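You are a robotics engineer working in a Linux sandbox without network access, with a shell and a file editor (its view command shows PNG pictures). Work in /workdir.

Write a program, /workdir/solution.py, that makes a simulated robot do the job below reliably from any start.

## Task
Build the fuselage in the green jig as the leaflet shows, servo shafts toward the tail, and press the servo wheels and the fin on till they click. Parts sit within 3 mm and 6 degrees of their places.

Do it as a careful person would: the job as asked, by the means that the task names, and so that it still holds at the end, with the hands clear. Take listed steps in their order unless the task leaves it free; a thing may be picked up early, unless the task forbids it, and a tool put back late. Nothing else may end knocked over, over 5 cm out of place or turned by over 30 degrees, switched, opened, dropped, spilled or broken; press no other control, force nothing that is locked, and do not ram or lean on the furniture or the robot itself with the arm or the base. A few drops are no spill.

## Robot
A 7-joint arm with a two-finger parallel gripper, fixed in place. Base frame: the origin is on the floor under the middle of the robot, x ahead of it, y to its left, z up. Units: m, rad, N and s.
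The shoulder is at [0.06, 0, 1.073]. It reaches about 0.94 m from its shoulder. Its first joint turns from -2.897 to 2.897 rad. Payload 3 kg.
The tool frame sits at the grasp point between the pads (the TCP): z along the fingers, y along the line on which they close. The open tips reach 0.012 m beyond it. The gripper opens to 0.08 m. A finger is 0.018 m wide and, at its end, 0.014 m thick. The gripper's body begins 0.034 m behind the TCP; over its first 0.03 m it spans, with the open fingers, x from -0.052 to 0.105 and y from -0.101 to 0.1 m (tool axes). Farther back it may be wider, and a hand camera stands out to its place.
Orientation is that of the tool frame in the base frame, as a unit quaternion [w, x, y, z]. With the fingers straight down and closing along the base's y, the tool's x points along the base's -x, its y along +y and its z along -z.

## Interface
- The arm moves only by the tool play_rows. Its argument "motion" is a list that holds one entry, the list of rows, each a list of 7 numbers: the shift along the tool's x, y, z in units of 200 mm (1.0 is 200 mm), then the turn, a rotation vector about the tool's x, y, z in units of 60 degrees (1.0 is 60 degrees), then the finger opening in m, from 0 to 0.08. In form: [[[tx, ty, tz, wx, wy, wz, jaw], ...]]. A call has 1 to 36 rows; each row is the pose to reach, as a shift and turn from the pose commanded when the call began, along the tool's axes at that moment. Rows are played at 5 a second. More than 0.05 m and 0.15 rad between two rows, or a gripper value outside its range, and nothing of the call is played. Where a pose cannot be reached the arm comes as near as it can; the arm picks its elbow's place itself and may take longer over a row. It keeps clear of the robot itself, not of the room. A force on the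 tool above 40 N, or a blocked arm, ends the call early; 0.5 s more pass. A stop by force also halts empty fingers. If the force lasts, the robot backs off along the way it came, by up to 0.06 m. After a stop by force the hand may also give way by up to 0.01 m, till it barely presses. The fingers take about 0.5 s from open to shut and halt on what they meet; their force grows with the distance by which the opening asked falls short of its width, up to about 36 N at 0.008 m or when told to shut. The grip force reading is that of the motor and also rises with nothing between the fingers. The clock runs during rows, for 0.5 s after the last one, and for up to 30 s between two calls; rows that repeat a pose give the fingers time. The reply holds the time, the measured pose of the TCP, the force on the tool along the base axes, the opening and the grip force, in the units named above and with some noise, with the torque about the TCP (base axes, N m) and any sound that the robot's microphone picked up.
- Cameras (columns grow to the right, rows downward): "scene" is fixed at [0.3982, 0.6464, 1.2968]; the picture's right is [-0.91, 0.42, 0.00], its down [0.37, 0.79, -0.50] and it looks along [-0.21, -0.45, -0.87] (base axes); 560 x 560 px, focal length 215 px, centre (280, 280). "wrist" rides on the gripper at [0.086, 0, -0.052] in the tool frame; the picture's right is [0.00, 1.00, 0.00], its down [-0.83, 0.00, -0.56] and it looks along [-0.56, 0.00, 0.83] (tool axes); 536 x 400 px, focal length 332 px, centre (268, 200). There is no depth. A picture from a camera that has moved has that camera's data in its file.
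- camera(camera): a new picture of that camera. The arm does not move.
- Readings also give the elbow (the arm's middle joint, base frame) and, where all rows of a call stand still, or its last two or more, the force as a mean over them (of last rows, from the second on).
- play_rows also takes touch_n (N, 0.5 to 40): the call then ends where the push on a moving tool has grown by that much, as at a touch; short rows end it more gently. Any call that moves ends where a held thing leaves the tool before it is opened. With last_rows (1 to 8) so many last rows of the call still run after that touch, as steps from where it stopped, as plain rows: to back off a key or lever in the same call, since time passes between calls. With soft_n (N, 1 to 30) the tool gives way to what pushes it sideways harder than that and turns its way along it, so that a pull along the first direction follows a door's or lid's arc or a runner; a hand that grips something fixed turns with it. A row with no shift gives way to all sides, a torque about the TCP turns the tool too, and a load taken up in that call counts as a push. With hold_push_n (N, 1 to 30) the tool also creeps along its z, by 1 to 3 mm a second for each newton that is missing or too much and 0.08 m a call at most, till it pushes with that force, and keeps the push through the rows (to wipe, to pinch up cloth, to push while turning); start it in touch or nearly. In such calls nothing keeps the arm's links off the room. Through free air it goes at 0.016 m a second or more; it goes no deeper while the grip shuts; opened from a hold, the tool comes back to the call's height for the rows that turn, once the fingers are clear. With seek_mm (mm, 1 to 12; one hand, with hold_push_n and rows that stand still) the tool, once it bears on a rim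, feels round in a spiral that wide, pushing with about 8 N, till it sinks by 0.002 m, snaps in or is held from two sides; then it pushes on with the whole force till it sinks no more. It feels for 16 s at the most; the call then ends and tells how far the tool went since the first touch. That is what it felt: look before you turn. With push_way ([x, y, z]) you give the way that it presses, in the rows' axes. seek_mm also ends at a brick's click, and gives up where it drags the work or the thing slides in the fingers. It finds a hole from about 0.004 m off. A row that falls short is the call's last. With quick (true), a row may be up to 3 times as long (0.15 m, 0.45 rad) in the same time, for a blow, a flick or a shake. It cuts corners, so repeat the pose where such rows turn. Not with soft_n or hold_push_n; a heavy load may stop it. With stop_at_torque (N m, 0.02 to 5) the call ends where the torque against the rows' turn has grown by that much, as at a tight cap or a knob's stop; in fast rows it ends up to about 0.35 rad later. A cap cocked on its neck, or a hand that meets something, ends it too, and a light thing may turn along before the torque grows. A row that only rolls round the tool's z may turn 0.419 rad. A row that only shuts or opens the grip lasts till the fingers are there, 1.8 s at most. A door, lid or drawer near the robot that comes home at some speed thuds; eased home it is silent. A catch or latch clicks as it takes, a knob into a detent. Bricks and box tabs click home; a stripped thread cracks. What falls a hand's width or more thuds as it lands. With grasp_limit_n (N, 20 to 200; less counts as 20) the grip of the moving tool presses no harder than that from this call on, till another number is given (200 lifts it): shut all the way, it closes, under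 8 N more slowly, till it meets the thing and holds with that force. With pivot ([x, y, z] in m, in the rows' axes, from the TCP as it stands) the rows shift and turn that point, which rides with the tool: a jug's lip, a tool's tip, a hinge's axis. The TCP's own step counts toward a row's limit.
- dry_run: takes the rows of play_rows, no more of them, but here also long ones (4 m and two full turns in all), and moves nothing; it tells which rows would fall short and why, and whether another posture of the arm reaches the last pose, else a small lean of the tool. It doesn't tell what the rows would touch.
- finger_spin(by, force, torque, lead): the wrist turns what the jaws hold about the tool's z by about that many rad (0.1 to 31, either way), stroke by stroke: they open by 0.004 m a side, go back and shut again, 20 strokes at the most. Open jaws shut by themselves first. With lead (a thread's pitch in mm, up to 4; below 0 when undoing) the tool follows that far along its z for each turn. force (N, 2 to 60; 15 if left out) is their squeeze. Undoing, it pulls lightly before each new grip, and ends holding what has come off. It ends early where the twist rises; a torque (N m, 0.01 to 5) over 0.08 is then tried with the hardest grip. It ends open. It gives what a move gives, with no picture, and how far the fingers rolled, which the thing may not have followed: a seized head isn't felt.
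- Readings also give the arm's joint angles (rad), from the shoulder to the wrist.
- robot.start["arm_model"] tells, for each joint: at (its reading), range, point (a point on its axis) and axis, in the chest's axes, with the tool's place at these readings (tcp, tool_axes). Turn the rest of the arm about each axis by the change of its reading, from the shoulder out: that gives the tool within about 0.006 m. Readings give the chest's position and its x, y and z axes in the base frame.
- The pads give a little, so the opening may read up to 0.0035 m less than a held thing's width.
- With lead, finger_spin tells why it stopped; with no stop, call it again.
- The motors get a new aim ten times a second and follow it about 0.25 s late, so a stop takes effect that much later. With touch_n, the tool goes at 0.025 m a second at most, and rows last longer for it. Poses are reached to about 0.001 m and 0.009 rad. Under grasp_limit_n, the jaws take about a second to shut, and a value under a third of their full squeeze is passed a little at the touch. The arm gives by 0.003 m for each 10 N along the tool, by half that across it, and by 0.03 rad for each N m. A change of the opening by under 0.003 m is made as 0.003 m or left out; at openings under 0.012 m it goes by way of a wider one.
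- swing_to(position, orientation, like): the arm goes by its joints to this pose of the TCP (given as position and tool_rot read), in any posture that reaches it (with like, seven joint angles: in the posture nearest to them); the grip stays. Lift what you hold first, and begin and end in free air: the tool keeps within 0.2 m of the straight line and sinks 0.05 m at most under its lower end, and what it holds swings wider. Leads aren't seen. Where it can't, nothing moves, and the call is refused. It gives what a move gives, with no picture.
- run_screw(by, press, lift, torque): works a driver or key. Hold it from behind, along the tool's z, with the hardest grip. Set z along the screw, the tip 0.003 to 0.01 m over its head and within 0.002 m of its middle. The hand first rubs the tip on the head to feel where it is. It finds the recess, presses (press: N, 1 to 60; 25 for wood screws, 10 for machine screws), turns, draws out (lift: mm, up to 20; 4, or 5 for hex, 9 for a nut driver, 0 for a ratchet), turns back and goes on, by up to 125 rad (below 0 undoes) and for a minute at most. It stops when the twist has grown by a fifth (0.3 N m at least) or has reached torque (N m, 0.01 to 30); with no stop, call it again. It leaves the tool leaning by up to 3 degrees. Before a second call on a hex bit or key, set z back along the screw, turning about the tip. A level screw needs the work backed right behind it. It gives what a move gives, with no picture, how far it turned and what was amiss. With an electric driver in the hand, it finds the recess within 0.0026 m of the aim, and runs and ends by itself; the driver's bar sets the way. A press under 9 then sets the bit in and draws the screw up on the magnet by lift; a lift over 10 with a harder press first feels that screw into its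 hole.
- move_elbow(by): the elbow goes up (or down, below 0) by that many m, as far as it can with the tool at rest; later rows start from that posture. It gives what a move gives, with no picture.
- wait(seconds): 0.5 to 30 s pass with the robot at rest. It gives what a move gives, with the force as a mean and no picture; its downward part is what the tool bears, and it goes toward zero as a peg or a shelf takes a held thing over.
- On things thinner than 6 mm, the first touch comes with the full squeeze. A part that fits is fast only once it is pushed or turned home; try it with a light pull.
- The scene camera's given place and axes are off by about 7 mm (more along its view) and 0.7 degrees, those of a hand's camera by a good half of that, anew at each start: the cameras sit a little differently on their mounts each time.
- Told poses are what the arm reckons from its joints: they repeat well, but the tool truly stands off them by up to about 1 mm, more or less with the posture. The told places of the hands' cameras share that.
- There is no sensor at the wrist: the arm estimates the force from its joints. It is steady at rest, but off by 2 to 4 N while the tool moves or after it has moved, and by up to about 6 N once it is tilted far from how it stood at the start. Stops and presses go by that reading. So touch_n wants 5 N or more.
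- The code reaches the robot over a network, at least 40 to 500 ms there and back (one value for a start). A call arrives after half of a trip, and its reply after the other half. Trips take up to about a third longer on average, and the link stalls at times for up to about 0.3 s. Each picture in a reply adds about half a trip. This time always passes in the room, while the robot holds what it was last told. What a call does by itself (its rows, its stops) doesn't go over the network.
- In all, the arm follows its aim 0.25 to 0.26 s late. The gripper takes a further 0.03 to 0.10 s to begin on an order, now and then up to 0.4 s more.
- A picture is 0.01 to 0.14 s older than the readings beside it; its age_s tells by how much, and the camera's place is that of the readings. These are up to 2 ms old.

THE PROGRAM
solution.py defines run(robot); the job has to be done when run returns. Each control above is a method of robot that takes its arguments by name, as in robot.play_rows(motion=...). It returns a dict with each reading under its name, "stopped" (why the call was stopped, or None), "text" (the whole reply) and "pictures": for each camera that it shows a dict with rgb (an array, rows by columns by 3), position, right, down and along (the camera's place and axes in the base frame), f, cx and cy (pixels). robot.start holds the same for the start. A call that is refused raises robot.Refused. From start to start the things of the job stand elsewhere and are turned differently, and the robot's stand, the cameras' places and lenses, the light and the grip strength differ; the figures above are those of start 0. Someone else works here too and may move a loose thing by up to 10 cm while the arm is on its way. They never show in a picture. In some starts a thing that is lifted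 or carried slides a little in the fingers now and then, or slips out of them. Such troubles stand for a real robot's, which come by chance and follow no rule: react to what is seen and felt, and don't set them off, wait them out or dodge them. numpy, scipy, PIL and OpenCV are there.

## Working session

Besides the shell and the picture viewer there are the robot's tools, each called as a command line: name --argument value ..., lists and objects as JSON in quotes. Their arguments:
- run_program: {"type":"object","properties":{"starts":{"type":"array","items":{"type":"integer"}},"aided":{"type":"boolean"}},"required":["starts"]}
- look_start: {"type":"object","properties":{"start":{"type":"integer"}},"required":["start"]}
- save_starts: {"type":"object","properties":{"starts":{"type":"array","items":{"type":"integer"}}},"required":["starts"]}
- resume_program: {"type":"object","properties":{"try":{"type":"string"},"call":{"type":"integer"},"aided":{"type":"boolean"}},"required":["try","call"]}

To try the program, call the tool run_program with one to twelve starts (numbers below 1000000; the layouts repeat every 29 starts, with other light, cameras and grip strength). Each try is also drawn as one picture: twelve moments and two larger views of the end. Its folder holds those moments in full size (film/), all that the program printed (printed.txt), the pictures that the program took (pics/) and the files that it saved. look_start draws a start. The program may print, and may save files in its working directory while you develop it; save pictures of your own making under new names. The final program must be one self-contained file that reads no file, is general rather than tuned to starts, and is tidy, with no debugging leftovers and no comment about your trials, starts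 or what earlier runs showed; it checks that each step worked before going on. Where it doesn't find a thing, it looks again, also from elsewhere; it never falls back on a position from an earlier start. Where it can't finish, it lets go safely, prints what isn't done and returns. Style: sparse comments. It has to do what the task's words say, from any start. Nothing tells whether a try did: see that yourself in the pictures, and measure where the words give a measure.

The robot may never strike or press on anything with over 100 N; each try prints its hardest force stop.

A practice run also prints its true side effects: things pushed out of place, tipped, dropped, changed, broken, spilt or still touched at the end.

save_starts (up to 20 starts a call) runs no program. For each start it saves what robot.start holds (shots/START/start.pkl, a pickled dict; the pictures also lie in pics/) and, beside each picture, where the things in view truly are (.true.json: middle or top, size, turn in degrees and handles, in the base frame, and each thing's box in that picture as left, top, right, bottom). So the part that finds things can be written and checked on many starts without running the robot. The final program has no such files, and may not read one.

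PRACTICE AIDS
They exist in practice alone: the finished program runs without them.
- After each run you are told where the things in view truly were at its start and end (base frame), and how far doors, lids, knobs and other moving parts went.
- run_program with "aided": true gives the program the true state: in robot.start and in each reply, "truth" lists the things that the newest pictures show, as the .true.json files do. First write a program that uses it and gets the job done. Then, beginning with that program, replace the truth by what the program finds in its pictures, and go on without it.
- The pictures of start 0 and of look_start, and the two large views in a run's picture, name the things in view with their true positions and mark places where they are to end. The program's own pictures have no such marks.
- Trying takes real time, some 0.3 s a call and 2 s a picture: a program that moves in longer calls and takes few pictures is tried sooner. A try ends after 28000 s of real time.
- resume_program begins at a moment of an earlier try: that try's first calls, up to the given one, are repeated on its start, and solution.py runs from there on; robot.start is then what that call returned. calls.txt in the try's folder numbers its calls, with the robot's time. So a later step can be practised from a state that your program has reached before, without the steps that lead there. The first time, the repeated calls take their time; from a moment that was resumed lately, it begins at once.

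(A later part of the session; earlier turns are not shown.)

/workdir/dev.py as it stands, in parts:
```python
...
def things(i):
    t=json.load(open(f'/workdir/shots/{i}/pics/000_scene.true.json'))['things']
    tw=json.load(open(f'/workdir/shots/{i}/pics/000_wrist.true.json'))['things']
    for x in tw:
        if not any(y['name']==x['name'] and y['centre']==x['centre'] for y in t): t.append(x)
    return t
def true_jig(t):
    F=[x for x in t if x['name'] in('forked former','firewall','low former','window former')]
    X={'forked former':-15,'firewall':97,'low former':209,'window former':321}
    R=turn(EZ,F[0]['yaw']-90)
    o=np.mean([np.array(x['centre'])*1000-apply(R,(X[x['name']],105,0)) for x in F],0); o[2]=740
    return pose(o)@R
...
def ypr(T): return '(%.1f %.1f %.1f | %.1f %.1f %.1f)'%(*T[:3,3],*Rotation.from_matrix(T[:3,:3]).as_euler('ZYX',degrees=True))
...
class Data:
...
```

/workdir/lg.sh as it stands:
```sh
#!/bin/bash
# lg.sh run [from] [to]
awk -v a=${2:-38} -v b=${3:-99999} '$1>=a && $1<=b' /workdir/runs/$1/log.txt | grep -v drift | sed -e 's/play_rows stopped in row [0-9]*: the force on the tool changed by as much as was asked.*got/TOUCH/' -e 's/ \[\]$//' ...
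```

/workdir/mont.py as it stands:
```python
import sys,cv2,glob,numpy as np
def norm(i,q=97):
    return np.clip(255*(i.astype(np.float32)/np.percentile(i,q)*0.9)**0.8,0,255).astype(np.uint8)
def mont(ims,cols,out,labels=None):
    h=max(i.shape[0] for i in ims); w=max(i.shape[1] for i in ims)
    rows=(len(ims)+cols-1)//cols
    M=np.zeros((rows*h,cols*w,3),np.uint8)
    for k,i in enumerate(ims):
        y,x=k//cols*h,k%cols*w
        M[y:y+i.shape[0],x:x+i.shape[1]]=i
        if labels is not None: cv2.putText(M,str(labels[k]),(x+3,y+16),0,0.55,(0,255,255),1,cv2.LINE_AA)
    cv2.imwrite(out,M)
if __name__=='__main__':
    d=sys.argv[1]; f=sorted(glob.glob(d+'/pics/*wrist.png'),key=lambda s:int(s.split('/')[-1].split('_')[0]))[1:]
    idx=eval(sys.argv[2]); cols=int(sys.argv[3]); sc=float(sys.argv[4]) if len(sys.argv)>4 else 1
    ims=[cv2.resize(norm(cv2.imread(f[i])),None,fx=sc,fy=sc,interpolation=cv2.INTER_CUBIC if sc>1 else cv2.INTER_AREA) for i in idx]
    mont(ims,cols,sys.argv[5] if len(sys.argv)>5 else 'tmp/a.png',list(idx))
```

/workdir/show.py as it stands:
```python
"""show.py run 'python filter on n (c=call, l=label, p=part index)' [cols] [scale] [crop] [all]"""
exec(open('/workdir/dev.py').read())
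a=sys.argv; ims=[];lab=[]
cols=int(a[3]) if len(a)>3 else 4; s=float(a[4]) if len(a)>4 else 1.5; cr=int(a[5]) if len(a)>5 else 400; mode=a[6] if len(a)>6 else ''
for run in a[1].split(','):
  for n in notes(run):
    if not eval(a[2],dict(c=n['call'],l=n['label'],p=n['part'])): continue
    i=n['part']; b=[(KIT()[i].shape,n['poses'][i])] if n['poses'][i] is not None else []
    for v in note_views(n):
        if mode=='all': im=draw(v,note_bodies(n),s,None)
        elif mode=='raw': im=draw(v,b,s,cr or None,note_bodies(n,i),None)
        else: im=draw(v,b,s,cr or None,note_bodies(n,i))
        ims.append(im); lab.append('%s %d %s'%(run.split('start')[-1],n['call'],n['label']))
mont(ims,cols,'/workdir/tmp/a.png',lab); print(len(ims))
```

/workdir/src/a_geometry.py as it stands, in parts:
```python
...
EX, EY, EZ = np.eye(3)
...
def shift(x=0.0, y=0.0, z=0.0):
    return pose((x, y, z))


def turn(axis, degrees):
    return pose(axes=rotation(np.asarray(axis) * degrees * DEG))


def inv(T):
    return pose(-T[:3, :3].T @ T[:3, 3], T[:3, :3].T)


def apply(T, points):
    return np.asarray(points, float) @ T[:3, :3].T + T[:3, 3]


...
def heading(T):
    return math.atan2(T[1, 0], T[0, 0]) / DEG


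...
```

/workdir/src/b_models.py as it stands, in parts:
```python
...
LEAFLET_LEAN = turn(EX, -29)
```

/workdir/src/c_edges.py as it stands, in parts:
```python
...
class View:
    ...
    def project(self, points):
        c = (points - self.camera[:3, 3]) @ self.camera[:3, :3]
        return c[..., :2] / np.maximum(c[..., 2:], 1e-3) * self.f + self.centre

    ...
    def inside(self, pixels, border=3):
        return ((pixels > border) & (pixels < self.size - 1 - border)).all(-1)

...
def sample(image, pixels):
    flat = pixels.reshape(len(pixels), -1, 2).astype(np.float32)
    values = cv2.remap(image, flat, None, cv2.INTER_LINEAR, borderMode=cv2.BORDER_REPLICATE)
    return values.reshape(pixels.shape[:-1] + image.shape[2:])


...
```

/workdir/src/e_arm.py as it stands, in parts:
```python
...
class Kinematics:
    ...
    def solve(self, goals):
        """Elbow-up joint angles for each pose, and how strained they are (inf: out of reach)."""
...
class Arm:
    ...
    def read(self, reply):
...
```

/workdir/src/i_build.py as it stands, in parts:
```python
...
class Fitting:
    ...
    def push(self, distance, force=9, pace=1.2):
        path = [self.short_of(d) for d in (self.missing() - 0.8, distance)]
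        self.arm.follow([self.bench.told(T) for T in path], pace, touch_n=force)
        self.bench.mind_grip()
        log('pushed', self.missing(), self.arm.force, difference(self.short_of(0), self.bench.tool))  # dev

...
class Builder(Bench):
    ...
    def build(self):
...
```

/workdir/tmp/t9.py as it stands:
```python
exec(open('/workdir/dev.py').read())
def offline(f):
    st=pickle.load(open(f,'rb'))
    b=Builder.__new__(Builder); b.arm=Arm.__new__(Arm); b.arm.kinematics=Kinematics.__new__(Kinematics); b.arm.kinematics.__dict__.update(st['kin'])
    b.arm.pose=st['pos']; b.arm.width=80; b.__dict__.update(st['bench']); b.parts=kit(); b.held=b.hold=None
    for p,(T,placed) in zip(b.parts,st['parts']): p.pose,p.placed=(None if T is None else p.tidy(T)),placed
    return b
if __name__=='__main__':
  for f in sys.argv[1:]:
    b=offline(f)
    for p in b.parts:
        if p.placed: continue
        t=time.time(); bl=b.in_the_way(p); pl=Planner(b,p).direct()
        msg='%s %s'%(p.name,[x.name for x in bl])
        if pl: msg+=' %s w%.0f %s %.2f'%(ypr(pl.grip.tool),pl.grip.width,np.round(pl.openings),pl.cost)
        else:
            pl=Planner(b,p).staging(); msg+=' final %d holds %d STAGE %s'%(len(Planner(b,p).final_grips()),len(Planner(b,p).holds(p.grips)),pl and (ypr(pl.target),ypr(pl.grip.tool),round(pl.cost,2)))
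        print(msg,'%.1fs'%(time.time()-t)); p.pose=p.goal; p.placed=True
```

```bash
cd /workdir && cat runs/014_start21/printed.txt | tail -5; ./lg.sh 014_start21 480 | grep -v " text " | grep -v -E "firm|pre-grasp|down |in hand False" | cut -c1-140; grep " text " runs/014_start21/log.txt | head -6 | cut -c1-900
```

```text
481 !! wait None ['mean force: [1.73, -.2, -.41]']
481 ===== 12 servo wheel clock 736.30 cpu 1.24 real 418.45
483 !! wait None ['mean force: [1.92, 1.35, .85]']
486 !! wait None ['mean force: [1.27, 1.79, -.23]']
487 find servo wheel (613.6 -68.3 4.0|-156.4 0 0) .85 .96
487 plan (0 0 13.2|90.0 0 180.0) 21 (35.00 35.00) 1.05
488 !! play_rows None ['mean force: [1.26, 1.76, -.25]', "joints allow a turn about the tool's z of: [2.618, -3.316]"]
490 !! play_rows None ["joints allow a turn about the tool's z of: [2.967, -4.189]"]
491 !! wait None ['mean force: [.94, 1.61, 1.88]']
494 !! TOUCH"]
495 !! play_rows None ['mean force: [.51, .07, 1.38]']
496 !! wait None ['mean force: [.53, .18, 1.26]']
496 gripped 19.20 21 [.6, .2, 1.3] [-.4 -.3 -1.1|0 0 .1]
500 !! wait None ['mean force: [.04, .2, -.41]']
501 base servo .40 [.6 -.1 .8|.8 -.2 -.4]
502 !! play_rows None ["joints allow a turn about the tool's z of: [5.76, -.698]"]
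503 !! wait None ['mean force: [.43, .57, 2.52]']
504 base servo .45 [.7 .2 .6|.9 -.2 -.4]
505 lined up [-.2 -.9 .1|-.1 .1 .1]
506 !! play_rows None ["joints allow a turn about the tool's z of: [5.934, -1.396]"]
506 pushed -.39 [-.2, 1.2, 6.5] [.7 .9 .4|0 .1 .1]
507 !! play_rows None ['mean force: [.06, .59, 9.04]']
507 bore 10 {} -.59 [.1, .7, 8.8] [.7 .4 .6|0 .2 .2]
508 !! play_rows None ['mean force: [-1.05, .79, 15.29]']
508 bore 16 {} -.99 [-.3, 1.1, 15.0] [1.6 .4 1.0|.2 .2 .1]
509 !! play_rows None ['mean force: [-1.1, -.02, 19.86]', 'heard: snap']
509 bore 22 {} -2.19 [-.7, -.1, 20.2] [2.3 .7 2.2|.2 .3 .1]
510 !! play_rows None ['mean force: [-1.96, -.55, 28.98]']
510 bore 30 {} -2.88 [-1.8, -.7, 30.8] [3.4 .9 2.9|.1 .7 .1]
510 centre [-1.5, -3.4, 0]
512 !! play_rows None ['mean force: [-.14, .14, 1.11]']
514 !! wait None ['mean force: [.97, 1.09, .32]']
518 !! wait None ['mean force: [1.29, -.17, 2.06]']
519 check servo wheel .54 .75 [-.2 2.1 -1.8|-.8 .2 -4.3]
520 !! wait None ['mean force: [1.31, -.17, 2.04]']
520 ===== 12 servo wheel clock 800.10 cpu 5.33 real 468.18
522 !! wait None ['mean force: [.33, -.71, 1.13]']
525 !! wait None ['mean force: [-.62, -.15, .67]']
526 find servo wheel (230.1 17.9 73.7|-.5 3.6 1.1) .71 .89
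527 !! wait None ['mean force: [-.63, -.14, .66]']
527 ===== 13 servo wheel clock 808.60 cpu 6.30 real 473.67
529 !! wait None ['mean force: [1.08, 1.28, .18]']
532 !! wait None ['mean force: [1.97, .72, .7]']
533 find servo wheel (573.4 -151.2 10.7|9.8 20.5 -62.9) .65 .94
533 plan (-3.2 5.6 14.9|120.0 40.0 180.0) 21 (35.00 35.00) 3.13
534 !! play_rows None ['mean force: [1.99, .74, .7]', "joints allow a turn about the tool's z of: [2.443, -3.142]"]
536 !! play_rows None ["joints allow a turn about the tool's z of: [3.316, -3.665]"]
537 !! wait None ['mean force: [1.8, 1.17, 1.31]']
539 !! play_rows None ["joints allow a turn about the tool's z of: [3.316, -3.491]"]
541 !! play_rows None ['mean force: [1.37, 1.29, .28]']
542 !! wait None ['mean force: [1.38, 1.29, .26]']
542 gripped 19.20 21 [1.4, 1.3, .3] [-.3 -.1 -.4|-.2 0 .2]
546 !! wait None ['mean force: [2.15, -.69, .58]']
547 base servo .50 [0 .8 .1|.5 -.1 0]
548 !! play_rows None ["joints allow a turn about the tool's z of: [6.283, -.349]"]
549 !! wait None ['mean force: [1.47, 1.96, 1.6]']
550 base servo .46 [.3 1.2 0|.3 -.1 0]
551 lined up [.8 .1 0|-.1 -.1 -.4]
552 pushed .28 [.7, 1.2, 10.2] [.5 .5 -.8|-.1 .2 .2]
553 !! play_rows None ['mean force: [.68, 1.33, 10.03]']
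553 bore 10 {} .28 [.8, 1.4, 10.0] [.6 .3 -.9|-.1 .2 .2]
554 !! play_rows None ['mean force: [.64, 1.35, 14.57]']
554 bore 16 {} -.52 [.6, 1.2, 15.7] [1.3 .6 -.4|-.2 .1 .2]
555 !! play_rows None ['mean force: [-.12, 1.1, 20.33]', 'heard: snap']
555 bore 22 {} -1.72 [0, .7, 21.9] [2.2 .7 .4|-.2 .1 .2]
556 !! play_rows None ['mean force: [-1.11, .16, 27.74]']
556 bore 30 {} -2.82 [-1.7, .2, 29.2] [3.6 1.2 .7|-.4 0 .3]
556 centre [-.3, -3.8, 0]
558 !! play_rows None ['mean force: [1.18, 1.14, .65]']
560 !! wait None ['mean force: [1.13, .53, .4]']
564 !! wait None ['mean force: [-.01, .46, .41]']
565 check servo wheel .48 .69 [-1.8 2.7 -1.9|-.3 -.6 -14.5]
566 !! wait None ['mean force: [-.03, .45, .41]']
566 ===== 13 servo wheel clock 870.70 cpu 8.53 real 521.64
568 !! wait None ['mean force: [.71, .76, .71]']
571 !! wait None ['mean force: [-.45, .61, 1.5]']
572 find servo wheel (228.5 -16.0 73.6|-15.3 4.8 .6) .79 .79
573 !! wait None ['mean force: [-.47, .6, 1.52]']
573 ===== 14 dowel clock 879.40 cpu 9.74 real 526.70
575 !! wait None ['mean force: [2.21, 1.67, 2.13]']
578 !! wait None ['mean force: [1.13, .52, 1.92]']
579 find dowel (410.1 -80.6 19.2|-90.0 5.6 -.1) .64 .78
579 plan (0 -46.0 3.0|90.0 0 180.0) 6 (20.00 20.00) 2.05
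580 !! play_rows None ['mean force: [1.13, .51, 1.91]']
582 !! play_rows None ["joints allow a turn about the tool's z of: [4.712, -2.618]"]
583 !! wait None ['mean force: [1.56, .97, 1.72]']
585 !! play_rows None ["joints allow a turn about the tool's z of: [4.712, -2.793]"]
587 !! play_rows None ['mean force: [.56, .34, 2.0]']
588 !! wait None ['mean force: [.49, .34, 1.97]']
588 gripped 4.80 6 [.5, .3, 1.9] [.2 .4 -.2|-.3 0 .3]
590 !! play_rows None ["joints allow a turn about the tool's z of: [3.84, -1.745]"]
592 !! wait None ['mean force: [.05, -1.36, .68]']
593 base side .00 [.6 .2 .1|.2 0 .1]
593 base side .00 [.5 .3 0|-.1 0 -.1]
594 !! play_rows None ["joints allow a turn about the tool's z of: [5.585, -1.92]"]
595 !! wait None ['mean force: [1.92, 1.29, 1.6]']
596 base side .00 [.6 .2 .1|.2 0 .1]
596 base side .00 [.5 .3 0|-.1 0 -.1]
597 lined up [.7 -.1 0|-.2 .1 -.2]
598 !! play_rows None ["joints allow a turn about the tool's z of: [5.585, -1.745]"]
598 pushed 69.04 [.5, .7, 1.2] [-69.0 .5 .5|-.3 .1 -.2]
599 !! wait None ['mean force: [.39, .68, 1.18]']
600 base side .00 [.6 .2 .1|.2 0 .1]
600 base side .56 [-.2 .2 .1|.1 -.1 -.1]
600 threaded [[0, 0, 0], [-.9, -.3, 0]]
601 pushed 22.43 [.2, .4, .4] [-22.4 .4 -.5|.3 -.2 .2]
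602 !! wait None ['mean force: [.11, .36, .49]']
603 base side .00 [.6 .2 .1|.2 0 .1]
603 base side .53 [.1 .3 .3|-.2 -.3 .2]
604 pushed 9.92 [.4, -.7, .9] [-9.9 -.2 .2|.2 .2 .2]
605 !! wait None ['mean force: [.33, -.58, .93]']
606 base side .05 [.6 .8 .1|-.1 0 .1]
606 base side .53 [-.1 .3 .2|-.1 -.2 0]
606 threaded [[-.1, .8, 0], [-.2, -.1, 0]]
607 pushed .95 [.3, .1, 1.3] [-.9 .4 .1|-.4 -.1 -.3]
607 centre [-.3, .3, 0]
608 !! play_rows None ['mean force: [.62, -.3, 1.13]']
609 !! play_rows None ["joints allow a turn about the tool's z of: [4.887, -1.047]"]
610 !! wait None ['mean force: [.96, 1.68, .17]']
612 !! play_rows None ["joints allow a turn about the tool's z of: [4.712, -1.047]"]
614 !! wait None ['mean force: [1.46, .31, -.26]']
615 check dowel .51 .64 [-.1 -1.7 0|1.4 0 .3]
616 !! wait None ['mean force: [1.45, .33, -.26]']
616 ===== 15 dowel clock 943.50 cpu 11.80 real 583.22
618 !! wait None ['mean force: [1.91, 1.55, .9]']
621 !! wait None ['mean force: [1.1, 1.04, .37]']
622 find dowel (409.8 -120.8 19.7|-90.2 7.2 1.0) .61 .75
622 plan (0 -46.0 3.0|90.0 0 180.0) 6 (20.00 20.00) 2.22
623 !! play_rows None ['mean force: [1.13, 1.02, .39]']
625 !! play_rows None ["joints allow a turn about the tool's z of: [1.92, -5.585]"]
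626 !! wait None ['mean force: [1.43, .11, 1.68]']
630 !! play_rows None ['mean force: [1.25, 1.06, 1.35]']
631 !! wait None ['mean force: [1.26, 1.05, 1.32]']
631 gripped 4.80 6 [1.2, 1.0, 1.3] [.7 -.9 0|-.1 -.2 -.3]
633 !! play_rows None ["joints allow a turn about the tool's z of: [.873, -4.712]"]
635 !! play_rows None ["joints allow a turn about the tool's z of: [5.061, -.873]"]
636 !! wait None ['mean force: [.87, .1, 3.1]']
637 base side .00 [.6 .8 .1|-.1 0 .1]
637 base side .00 [-.1 .3 .2|-.1 -.2 0]
638 !! play_rows None ["joints allow a turn about the tool's z of: [4.887, -.873]"]
639 !! wait None ['mean force: [1.43, -.37, 1.67]']
640 base side .00 [.6 .8 .1|-.1 0 .1]
640 base side .00 [-.1 .3 .2|-.1 -.2 0]
641 lined up [.3 -.6 .1|-.3 -.1 .3]
642 !! play_rows None ["joints allow a turn about the tool's z of: [5.76, -.873]"]
642 pushed 67.93 [1.3, -.2, .2] [-67.9 .4 .3|.1 0 -.3]
643 !! wait None ['mean force: [1.31, -.19, .25]']
644 base side .00 [.6 .8 .1|-.1 0 .1]
644 base side .61 [.4 .7 .3|.1 -.2 .1]
644 threaded [[0, 0, 0], [.6, .2, .1]]
645 pushed 23.23 [.1, -.1, 1.2] [-23.2 .2 -.8|.2 -.1 .3]
646 !! wait None ['mean force: [.29, .01, .96]']
647 base side .00 [.6 .8 .1|-.1 0 .1]
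647 base side .51 [.8 .4 1.0|.2 .3 0]
648 !! play_rows None ["joints allow a turn about the tool's z of: [5.76, -1.571]"]
648 pushed 9.65 [1.5, .1, 2.0] [-9.6 -.3 .6|-.4 .1 -.3]
649 !! wait None ['mean force: [1.53, -.02, 1.63]']
650 base side .00 [.6 .8 .1|-.1 0 .1]
650 base side .48 [0 .8 .5|1.2 .1 -.1]
650 threaded [[0, 0, 0], [-1.1, -.5, -.4]]
651 pushed -.09 [-.2, .6, 1.4] [.1 .3 -.2|.3 .2 .3]
651 centre [-.7, -.4, 0]
653 !! play_rows None ['mean force: [.54, .51, 1.59]']
654 !! play_rows None ["joints allow a turn about the tool's z of: [5.061, -.698]"]
655 !! wait None ['mean force: [2.13, -.28, -.26]']
657 !! play_rows None ["joints allow a turn about the tool's z of: [4.887, -.698]"]
659 !! wait None ['mean force: [1.13, -.02, .71]']
660 check dowel .49 .66 [.2 -1.3 .1|-.6 0 0]
661 !! wait None ['mean force: [1.13, -.04, .7]']
661 ===== 16 hatch clock 1013.60 cpu 13.95 real 643.74
662 !! play_rows None ["joints allow a turn about the tool's z of: [2.094, -3.84]"]
664 !! play_rows None ["joints allow a turn about the tool's z of: [1.571, -4.538]"]
665 !! wait None ['mean force: [.63, -.38, 1.24]']
668 !! wait None ['mean force: [1.1, .38, 1.1]']
669 find hatch (540.4 314.4 5.1|-120.5 0 .1) .54 .56
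669 plan (9.2 0 18.9|180.0 -10.0 180.0) 34 (48.00 48.00) .57
670 !! play_rows None ['mean force: [1.12, .38, 1.07]', "joints allow a turn about the tool's z of: [2.793, -3.142]"]
672 !! play_rows None ["joints allow a turn about the tool's z of: [5.411, -.873]"]
673 !! wait None ['mean force: [.06, -.85, .67]']
677 !! play_rows None ['mean force: [.27, -.83, 2.42]']
678 !! wait None ['mean force: [.28, -.83, 2.41]']
678 gripped 35.20 34 [.2, -.9, 2.4] [.3 .2 -.2|-.3 -.1 0]
680 !! play_rows None ["joints allow a turn about the tool's z of: [5.236, -.698]"]
682 !! play_rows None ["joints allow a turn about the tool's z of: [.349, -6.283]"]
683 !! wait None ['mean force: [2.11, 1.48, 1.54]']
685 !! play_rows None ["joints allow a turn about the tool's z of: [.524, -6.283]"]
686 !! wait None ['mean force: [1.7, -.6, 1.05]']
688 lined up [.5 -.2 -.1|0 -.2 -.1]
689 !! play_rows None ["joints allow a turn about the tool's z of: [.698, -6.283]"]
689 pushed -.78 [-.8, .9, 5.5] [-.1 1.0 .8|0 .3 0]
689 centre [.1, -1.0, 0]
691 !! play_rows None ['mean force: [.43, .88, 1.58]']
693 !! wait None ['mean force: [2.29, 1.05, .52]']
697 !! wait None ['mean force: [2.05, -.66, -1.16]']
698 check hatch .47 .60 [.1 .9 -1.1|-.1 .1 .2]
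699 !! wait None ['mean force: [2.04, -.66, -1.18]']
699 ===== 17 tailplane clock 1095.90 cpu 16.67 real 699.58
701 !! wait None ['mean force: [1.9, 1.73, -.09]']
704 !! wait None ['mean force: [1.05, .22, -.98]']
705 find tailplane (423.2 -183.7 13.5|89.6 1.1 .1) .77 .70
705 plan (0 1.6 9.4|-90.0 -10.0 180.0) 58 (72.00 72.00) 2.69
706 !! play_rows None ['mean force: [1.03, .22, -.98]', "joints allow a turn about the tool's z of: [2.443, -3.316]"]
708 !! play_rows None ["joints allow a turn about the tool's z of: [4.887, -2.618]"]
709 !! wait None ['mean force: [2.3, .67, 2.17]']
711 !! play_rows None ["joints allow a turn about the tool's z of: [4.887, -2.793]"]
712 !! play_rows None ["joints allow a turn about the tool's z of: [6.283, -4.538]"]
713 !! play_rows None ['mean force: [1.04, -.47, 2.22]']
714 !! wait None ['mean force: [1.02, -.47, 2.23]']
714 gripped 57.00 58 [1.0, -.5, 2.2] [.2 -.4 .6|0 0 -.2]
716 !! play_rows None ["joints allow a turn about the tool's z of: [4.887, -2.443]"]
718 !! wait None ['mean force: [1.14, .18, 1.18]']
719 base boom .60 [1.0 .2 -.4|.8 -.2 -.1]
720 !! play_rows None ["joints allow a turn about the tool's z of: [3.142, -4.014]"]
721 !! wait None ['mean force: [1.35, .37, 1.41]']
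722 base boom .72 [1.0 .2 -.4|.8 -.3 -.2]
723 lined up [-.3 -.3 -.3|-.2 -.3 -.1]
724 pushed -.49 [-.5, 2.0, 6.4] [-.5 .2 .4|-.3 .2 -.1]
724 centre [-.8, -.1, 0]
725 !! play_rows None ['mean force: [.26, .88, .95]']
727 !! wait None ['mean force: [2.91, -.11, -.45]']
729 !! play_rows None ["joints allow a turn about the tool's z of: [3.142, -3.491]"]
731 !! wait None ['mean force: [1.1, -1.0, .64]']
732 check tailplane .78 .73 [.5 -.1 -.2|-.2 .3 0]
733 !! wait None ['mean force: [1.11, -1.03, .63]']
733 ===== 18 fin clock 1156.20 cpu 18.14 real 738.48
735 !! wait None ['mean force: [1.27, .33, .69]']
738 !! wait None ['mean force: [.61, 2.39, .57]']
739 find fin (599.9 115.0 4.2|-.6 .1 -.1) .62 .63
739 plan (8.0 0 53.0|180.0 0 180.0) 4 (18.00 18.00) .49
740 !! play_rows None ['mean force: [.59, 2.39, .58]']
742 !! play_rows None ["joints allow a turn about the tool's z of: [1.571, -5.236]"]
743 !! wait None ['mean force: [.17, .02, 1.62]']
747 !! play_rows None ['mean force: [1.06, .55, .85]']
748 !! wait None ['mean force: [1.08, .56, .87]']
748 gripped 3.30 4 [1.1, .5, .9] [.4 .2 -.6|0 .2 0]
752 !! wait None ['mean force: [1.36, .53, 1.24]']
753 base boom .57 [.7 .2 -.4|.8 -.2 -.2]
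754 !! play_rows None ["joints allow a turn about the tool's z of: [.873, -5.585]"]
755 !! wait None ['mean force: [1.07, -.19, 2.32]']
756 base boom .43 [.7 .1 -.4|.8 -.2 -.1]
757 !! play_rows None ["joints allow a turn about the tool's z of: [1.047, -5.585]"]
757 lined up [.2 -.8 .1|0 .1 0]
758 !! TOUCH ["joints allow a turn about the tool's z of: [1.571, -5.585]"]
758 pushed 1.68 [1.7, .2, 2.5] [-.4 1.1 -1.7|0 .2 0]
759 !! play_rows None ['mean force: [.83, 1.3, 8.58]']
759 bore 10 {} 1.48 [.7, 1.0, 8.8] [-.7 1.0 -1.5|0 .1 0]
760 !! play_rows None ['mean force: [-.34, 1.16, 14.9]']
760 bore 16 {} 1.28 [-.5, 1.2, 15.3] [-.9 1.6 -1.3|0 .1 -.1]
761 !! play_rows None ['mean force: [-1.56, 1.61, 20.89]']
761 bore 22 {} 1.08 [-1.6, 1.6, 21.4] [-1.0 2.1 -1.1|0 .1 -.1]
762 !! play_rows None ['mean force: [-2.76, 1.92, 28.8]', 'heard: snap']
762 bore 30 {} .08 [-3.1, 2.2, 31.2] [-1.3 2.0 -.1|0 -.1 -.1]
762 centre [-2.0, -1.7, 0]
764 !! play_rows None ['mean force: [.82, 1.32, 1.5]']
766 !! wait None ['mean force: [1.75, .69, -.45]']
770 !! wait None ['mean force: [1.86, -.44, 1.17]']
771 check fin .64 .37 [.8 .6 .5|0 .2 .1]
506 text play_rows clock: 777.5 / position: [0.523, 0.0491, 0.8262] / tool_rot: [0.0, 1.0, -0.002, -0.001] / wrist_force: [-0.2, 1.2, 6.5] / moment: [-0.21, 0.02, 0.11] / width: 0.0192 / grasp_force: 36.1 / joint angles: [0.091, 0.25, 0.014, 2.51, -0.01, 0.384, -3.023] / elbow: [0.2169, 0.0151, 1.3588] / joints allow a turn about the tool's z of: [5.934, -1.396] / chest position: [-0.0002, -0.0, 1.0731] / chest axes: [[1.0, 0.0, 0.0001], [0.0, 1.0, 0.0], [-0.0001, 0.0, 1.0]] ['stopped', 'text', 'clock', 'position', 'tool_rot', 'wrist_force', 'moment', 'width', 'grasp_force', 'joint angles', 'elbow', "joints allow a turn about the tool's z of", 'chest position',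 'chest axes', 'truth', 'pictures']
507 text play_rows clock: 779.1 / position: [0.523, 0.0496, 0.826] / tool_rot: [0.0, 1.0, -0.003, 0.0] / wrist_force: [0.1, 0.7, 8.8] / mean force: [0.06, 0.59, 9.04] / moment: [-0.14, 0.02, 0.1] / width: 0.0192 / grasp_force: 36.0 / joint angles: [0.091, 0.251, 0.014, 2.51, -0.012, 0.38, -3.021] / elbow: [0.2181, 0.0161, 1.3591] / joints allow a turn about the tool's z of: [5.934, -1.396] / chest position: [-0.0002, -0.0, 1.0731] / chest axes: [[1.0, 0.0, 0.0001], [0.0, 1.0, 0.0], [-0.0001, 0.0, 1.0]] ['stopped', 'text', 'clock', 'position', 'tool_rot', 'wrist_force', 'mean force', 'moment', 'width', 'grasp_force', 'joint angles', 'elbow', "joints allow a turn about the tool's z of", 'chest position', 'chest axes', 'truth', 'pictures']
508 text play_rows clock: 780.8 / position: [0.5239, 0.0496, 0.8256] / tool_rot: [-0.002, 1.0, -0.002, 0.0] / wrist_force: [-0.3, 1.1, 15.0] / mean force: [-1.05, 0.79, 15.29] / moment: [-0.07, 0.03, 0.03] / width: 0.0192 / grasp_force: 35.8 / joint angles: [0.084, 0.253, 0.021, 2.506, -0.005, 0.382, -3.03] / elbow: [0.2191, 0.015, 1.3578] / joints allow a turn about the tool's z of: [5.934, -1.396] / chest position: [-0.0004, -0.0, 1.0731] / chest axes: [[1.0, 0.0, 0.0003], [0.0, 1.0, 0.0], [-0.0003, 0.0, 1.0]] ['stopped', 'text', 'clock', 'position', 'tool_rot', 'wrist_force', 'mean force', 'moment', 'width', 'grasp_force', 'joint angles', 'elbow', "joints allow a turn about the tool's z of", 'chest position', 'chest axes', 'truth', 'pictures']
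509 text play_rows clock: 782.4 / position: [0.5246, 0.0493, 0.8244] / tool_rot: [-0.002, 1.0, -0.002, 0.001] / wrist_force: [-0.7, -0.1, 20.2] / mean force: [-1.1, -0.02, 19.86] / moment: [-0.02, 0.18, 0.07] / width: 0.0192 / grasp_force: 36.0 / joint angles: [0.084, 0.258, 0.019, 2.505, -0.007, 0.377, -3.028] / elbow: [0.22, 0.015, 1.357] / joints allow a turn about the tool's z of: [5.934, -1.396] / chest position: [-0.0004, -0.0, 1.0731] / chest axes: [[1.0, 0.0, 0.0003], [0.0, 1.0, 0.0], [-0.0003, 0.0, 1.0]] / heard: snap ['stopped', 'text', 'clock', 'position', 'tool_rot', 'wrist_force', 'mean force', 'moment', 'width', 'grasp_force', 'joint angles', 'elbow', "joints allow a turn about the tool's z of", 'chest position', 'chest axes', 'heard', 'truth', 'pictures']
510 text play_rows clock: 784.0 / position: [0.5257, 0.0491, 0.8237] / tool_rot: [-0.001, 1.0, -0.002, 0.004] / wrist_force: [-1.8, -0.7, 30.8] / mean force: [-1.96, -0.55, 28.98] / moment: [-0.03, 0.19, 0.08] / width: 0.0192 / grasp_force: 36.1 / joint angles: [0.084, 0.262, 0.019, 2.503, -0.009, 0.37, -3.026] / elbow: [0.2209, 0.015, 1.3568] / joints allow a turn about the tool's z of: [5.934, -1.396] / chest position: [-0.0006, -0.0001, 1.0731] / chest axes: [[1.0, 0.0, 0.0006], [0.0, 1.0, 0.0001], [-0.0006, -0.0001, 1.0]] ['stopped', 'text', 'clock', 'position', 'tool_rot', 'wrist_force', 'mean force', 'moment', 'width', 'grasp_force', 'joint angles', 'elbow', "joints allow a turn about the tool's z of", 'chest position', 'chest axes', 'truth', 'pictures']
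552 text play_rows clock: 847.4 / position: [0.4954, 0.0545, 0.8282] / tool_rot: [0.092, 0.909, 0.239, -0.328] / wrist_force: [0.7, 1.2, 10.2] / moment: [-0.17, -0.18, 0.33] / width: 0.0192 / grasp_force: 35.6 / joint angles: [0.187, 0.466, 0.021, 2.096, -0.225, 1.257, -3.302] / elbow: [0.2719, 0.0418, 1.3179] / joints allow a turn about the tool's z of: [6.283, -0.349] / chest position: [-0.0002, -0.0, 1.0731] / chest axes: [[1.0, 0.0, 0.0001], [0.0, 1.0, 0.0], [-0.0001, 0.0, 1.0]] ['stopped', 'text', 'clock', 'position', 'tool_rot', 'wrist_force', 'moment', 'width', 'grasp_force', 'joint angles', 'elbow', "joints allow a turn about the tool's z of", 'chest position', 'chest axes', 'truth', 'pictures']
```

View /workdir/runs/014_start21/film.png

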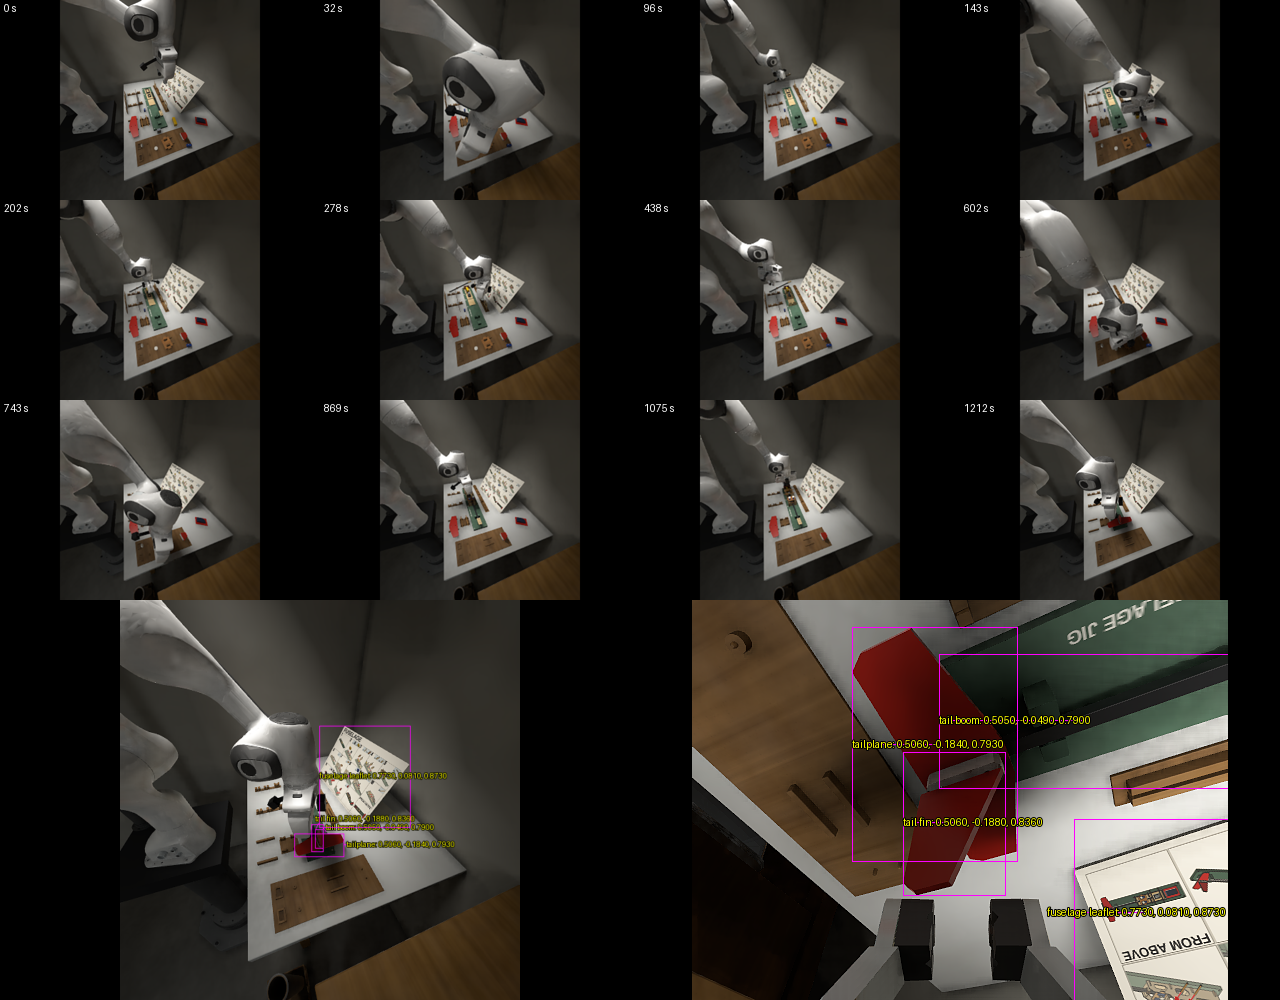

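```bash
cd /workdir
cat > tmp/t12.py <<'E'
__name__='x'
exec(open('/workdir/tmp/t9.py').read())
b=offline('runs/013_start12/state0385.pkl'); b2=offline('runs/013_start12/state0389.pkl')
for x in (b,b2):
    print('tool',ypr(x.tool),'q',x.arm.kinematics.solve([x.arm.pose])[0].round(2))
print('robot',apply(inv(b.jig),[0,0,0]).round(),'leaflet',ypr(b.leaflet))
for p in b.parts: print(p.name,ypr(p.pose),p.placed)
E
python3 tmp/t12.py; grep -E "^(38[3-9]|39[0-5]) " runs/013_start12/calls.txt; grep '!!' runs/013_start12/log.txt | grep -v "as much as was asked" | cut -c1-120; ./lg.sh 013_start12 170 260 | grep -E "=====|TROUBLE|down|find"
```

```text
tool (-109.7 64.7 44.0 | -90.3 0.2 -179.4) q [[ 1.31  0.77 -0.    1.71 -0.01  0.67  0.54]]
tool (-114.4 10.8 168.3 | -90.8 0.1 -179.8) q [[ 1.36  0.42 -0.    1.93 -0.    0.79  0.59]]
robot [ 182. -554. -741.] leaflet (162.0 167.0 0.0 | 2.0 0.0 -29.0)
battery (45.5 0.5 34.9 | -0.2 -0.7 -0.5) True
receiver (135.7 0.1 39.5 | -0.0 0.3 -2.2) True
firewall (1.1 -0.3 5.1 | 0.1 -1.2 0.1) True
window former (90.0 0.3 5.0 | -0.1 0.0 -0.0) True
forked former (179.9 0.5 5.1 | 0.2 0.3 -0.0) True
low former (270.0 1.1 4.0 | -0.3 0.3 0.5) True
side (134.9 31.4 15.7 | 0.2 0.1 0.3) True
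side (134.8 -30.1 15.8 | -0.0 -0.0 0.2) True
boom (-110.9 -49.5 8.0 | -90.2 -0.0 0.0) False
servo plate (593.7 37.5 16.4 | -85.5 -0.6 -0.5) False
servo (524.6 -212.3 15.9 | 64.6 -0.2 -0.3) False
servo (658.9 36.8 20.0 | -87.8 0.1 0.3) False
servo wheel (609.2 -111.0 4.0 | 2.2 -0.1 0.0) False
servo wheel (570.2 -117.7 11.0 | 3.4 -0.0 67.1) False
dowel (410.2 -80.7 19.7 | -89.9 0.0 0.0) False
dowel (410.1 -120.7 19.3 | 90.0 0.0 0.0) False
hatch (448.3 224.9 4.8 | 25.8 0.4 -0.5) False
tailplane (390.1 -205.2 13.6 | 87.1 -0.5 0.5) False
fin (600.0 115.4 4.0 | -0.3 -0.1 0.1) False
383 584.6 s play_rows
384 586.4 s play_rows
385 587.5 s wait
386 590.7 s play_rows
387 592.0 s swing_to
388 593.9 s play_rows
389 595.0 s wait
390 596.6 s swing_to
391 597.7 s wait
392 597.9 s camera
393 600.5 s swing_to
394 601.7 s wait
395 601.8 s camera
137 !! play_rows stopped in row 5: it sank and bears again, or is held from two sides; the commanded pose is now the mea
211 !! play_rows stopped in row 1: the force on the tool passed its limit at 40 N (the readings are from after the stop)
262 !! play_rows stopped in row 1: the force on the tool passed its limit at 40 N (the readings are from after the stop)
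387 !! swing_to the force on the tool passed its limit at 40 N (the readings are from after the stop); the commanded pos
181 ===== 4 forked former clock 284.00 cpu 33.87 real 209.70
187 find forked former (-15.2 105.1 3.4|-89.9 -.2 0) .57 .73
194 down False 65.80 [-.9, .7, 2.3] [.1 0 7.2|-.3 0 0]
194 TROUBLE the fingers met something by the forked former
196 ===== 4 forked former clock 304.20 cpu 34.90 real 222.19
203 find forked former (-15.2 105.0 3.7|-89.9 -.1 0) .58 .73
210 down False 60.29 [-1.5, .6, 3.9] [-.1 .4 1.4|-1.0 -.1 -.1]
232 ===== 5 low former clock 355.60 cpu 36.80 real 260.76
238 find low former (209.2 104.8 3.3|-90.0 -.6 .2) .56 .63
245 down False 56.05 [-1.7, .8, .3] [.2 -.2 7.6|.2 .3 -.1]
245 TROUBLE the fingers met something by the low former
247 ===== 5 low former clock 377.10 cpu 37.66 real 271.52
254 find low former (209.2 104.7 3.4|90.0 .6 -.3) .59 .69
```

```bash
cd /workdir && ./lg.sh 013_start12 188 212 | cut -c1-130;  ./lg.sh 013_start12 238 263 | grep -E "plan|down|gripped|!!"| cut -c1-130; grep drift runs/013_start12/log.txt | awk '$1>186 && $1<215'; python3 show.py 013_start12 "l=='pre-grasp' and c in (192,208,243)" 3 0.9 0 all
```

```text
192 pre-grasp .58 .19 [-.2 .5 .6|.3 .5 -.2]
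194 !! TOUCH
194 down False 65.80 [-.9, .7, 2.3] [.1 0 7.2|-.3 0 0]
194 TROUBLE the fingers met something by the forked former
196 ===== 4 forked former clock 304.20 cpu 34.90 real 222.19
203 find forked former (-15.2 105.0 3.7|-89.9 -.1 0) .58 .73
203 plan (0 22.0 55.0|-90.0 0 180.0) 3 (17.00 17.00) .61
208 pre-grasp .58 .17 [-.2 .4 .3|.1 .4 0]
210 down False 60.29 [-1.5, .6, 3.9] [-.1 .4 1.4|-1.0 -.1 -.1]
211 !! play_rows stopped in row 1: the force on the tool passed its limit at 40 N (the readings are from after the stop); the comm
212 gripped 3.50 3 [-2.3, .2, .4] [.4 1.0 1.7|-1.0 -.3 -.1]
238 plan (0 -22.0 45.0|90.0 0 180.0) 3 (17.00 17.00) .64
245 !! TOUCH
245 down False 56.05 [-1.7, .8, .3] [.2 -.2 7.6|.2 .3 -.1]
254 plan (0 -22.0 45.0|90.0 0 180.0) 3 (17.00 17.00) .64
261 down False 49.63 [-2.3, 1.5, 3.2] [-.1 -.1 1.1|.4 0 .3]
262 !! play_rows stopped in row 1: the force on the tool passed its limit at 40 N (the readings are from after the stop); the comm
263 gripped 2.20 3 [.1, 1.8, 1.1] [.1 .2 .9|.4 -.2 .2]
187 drift [-0.2 -0.2 0.3|-0.0 0.0 0.1] 0.57 613.39
192 drift [0.2 -0.2 0.4|-0.1 -0.1 0.1] 0.58 335.14
200 drift [0.4 0.4 0.4|0.1 -0.1 0.1] 0.59 659.44
203 drift [-0.3 -0.2 0.2|-0.0 0.1 0.0] 0.58 613.39
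208 drift [0.2 -0.2 0.0|-0.1 -0.1 0.1] 0.58 336.14
3
```

View /workdir/tmp/a.png

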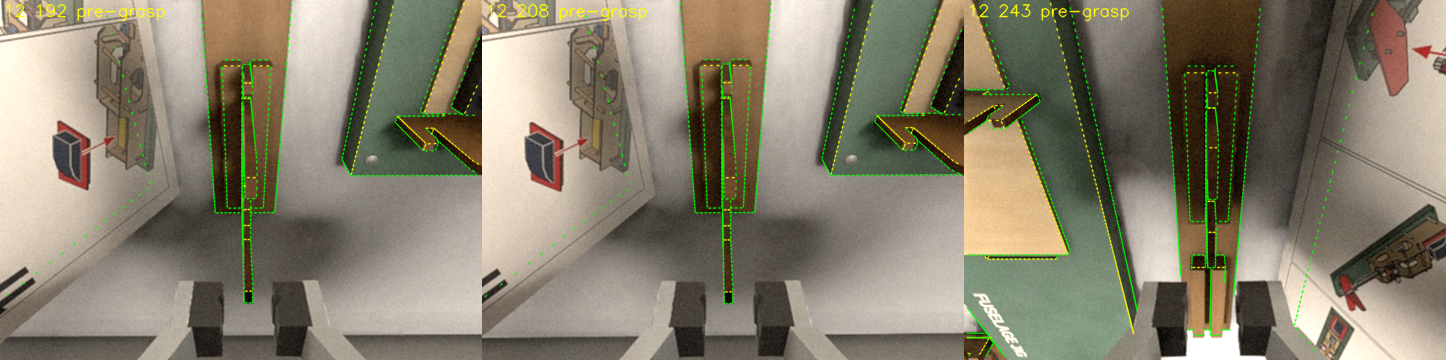

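```bash
cd /workdir && cat > tmp/t13.py <<'E'
exec(open('/workdir/dev.py').read())
for n in range(29,39):
    D=Data(n); t=[t for t in D.things if 'leaflet' in t['name']]
    print(n,t and (t[0]['at'].round(1),round(t[0]['hd'],1),t[0]['size'],t[0]['tilt'],t[0]['foot_top_z']))
for i in range(29):
    t=things(i); J=true_jig([x for x in t if 'yaw' in x]); l=[x for x in t if 'leaflet' in x['name']]
    if l: print(i,apply(inv(J),np.array(l[0]['centre'])*1000).round(0),round((l[0]['yaw']-heading(J)+180)%360-180),end='; ')
E
python3 tmp/t13.py
```

```text
29 []
30 []
31 []
32 []
33 []
34 (array([130.2, 280.9, 132.8]), -10.0, [0.42, 0.193, 0.265], 0, [0.74, 1.005])
35 []
36 (array([205.3, 323.4, 133.7]), 2.0, [0.42, 0.193, 0.265], 0, [0.74, 1.005])
37 []
38 []
```

```bash
cd /workdir && cat > tmp/t13.py <<'E'
exec(open('/workdir/dev.py').read())
ims=[]
for n in (34,36):
    D=Data(n); t=[t for t in D.things if 'leaflet' in t['name']][0]
    T=shift(*t['at'][:2])@turn(EZ,t['hd'])@shift(y=-96.5)@LEAFLET_LEAN
    u,v=np.meshgrid(np.arange(-230,230,0.7),np.arange(315,-20,-0.7))
    P=apply(T,np.dstack([u,0*u,v]))
    vs=sorted([x for x in D.survey if x],key=lambda x:-x.inside(x.project(P)).mean())[:2]
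    for x in vs:
        im=norm((sample(x.rgb.astype(np.float32),x.project(P))*x.inside(x.project(P))[...,None])[...,::-1].astype(np.uint8)).copy()
        for a in range(-200,201,50): cv2.line(im,(int((a+230)/.7),0),(int((a+230)/.7),10),(0,0,255),1)
        for a in range(0,301,50): cv2.line(im,(0,int((315-a)/.7)),(10,int((315-a)/.7)),(0,0,255),1)
        ims.append(im)
mont(ims,2,'tmp/a.png')
E
python3 tmp/t13.py
```

```text
(no output)
```

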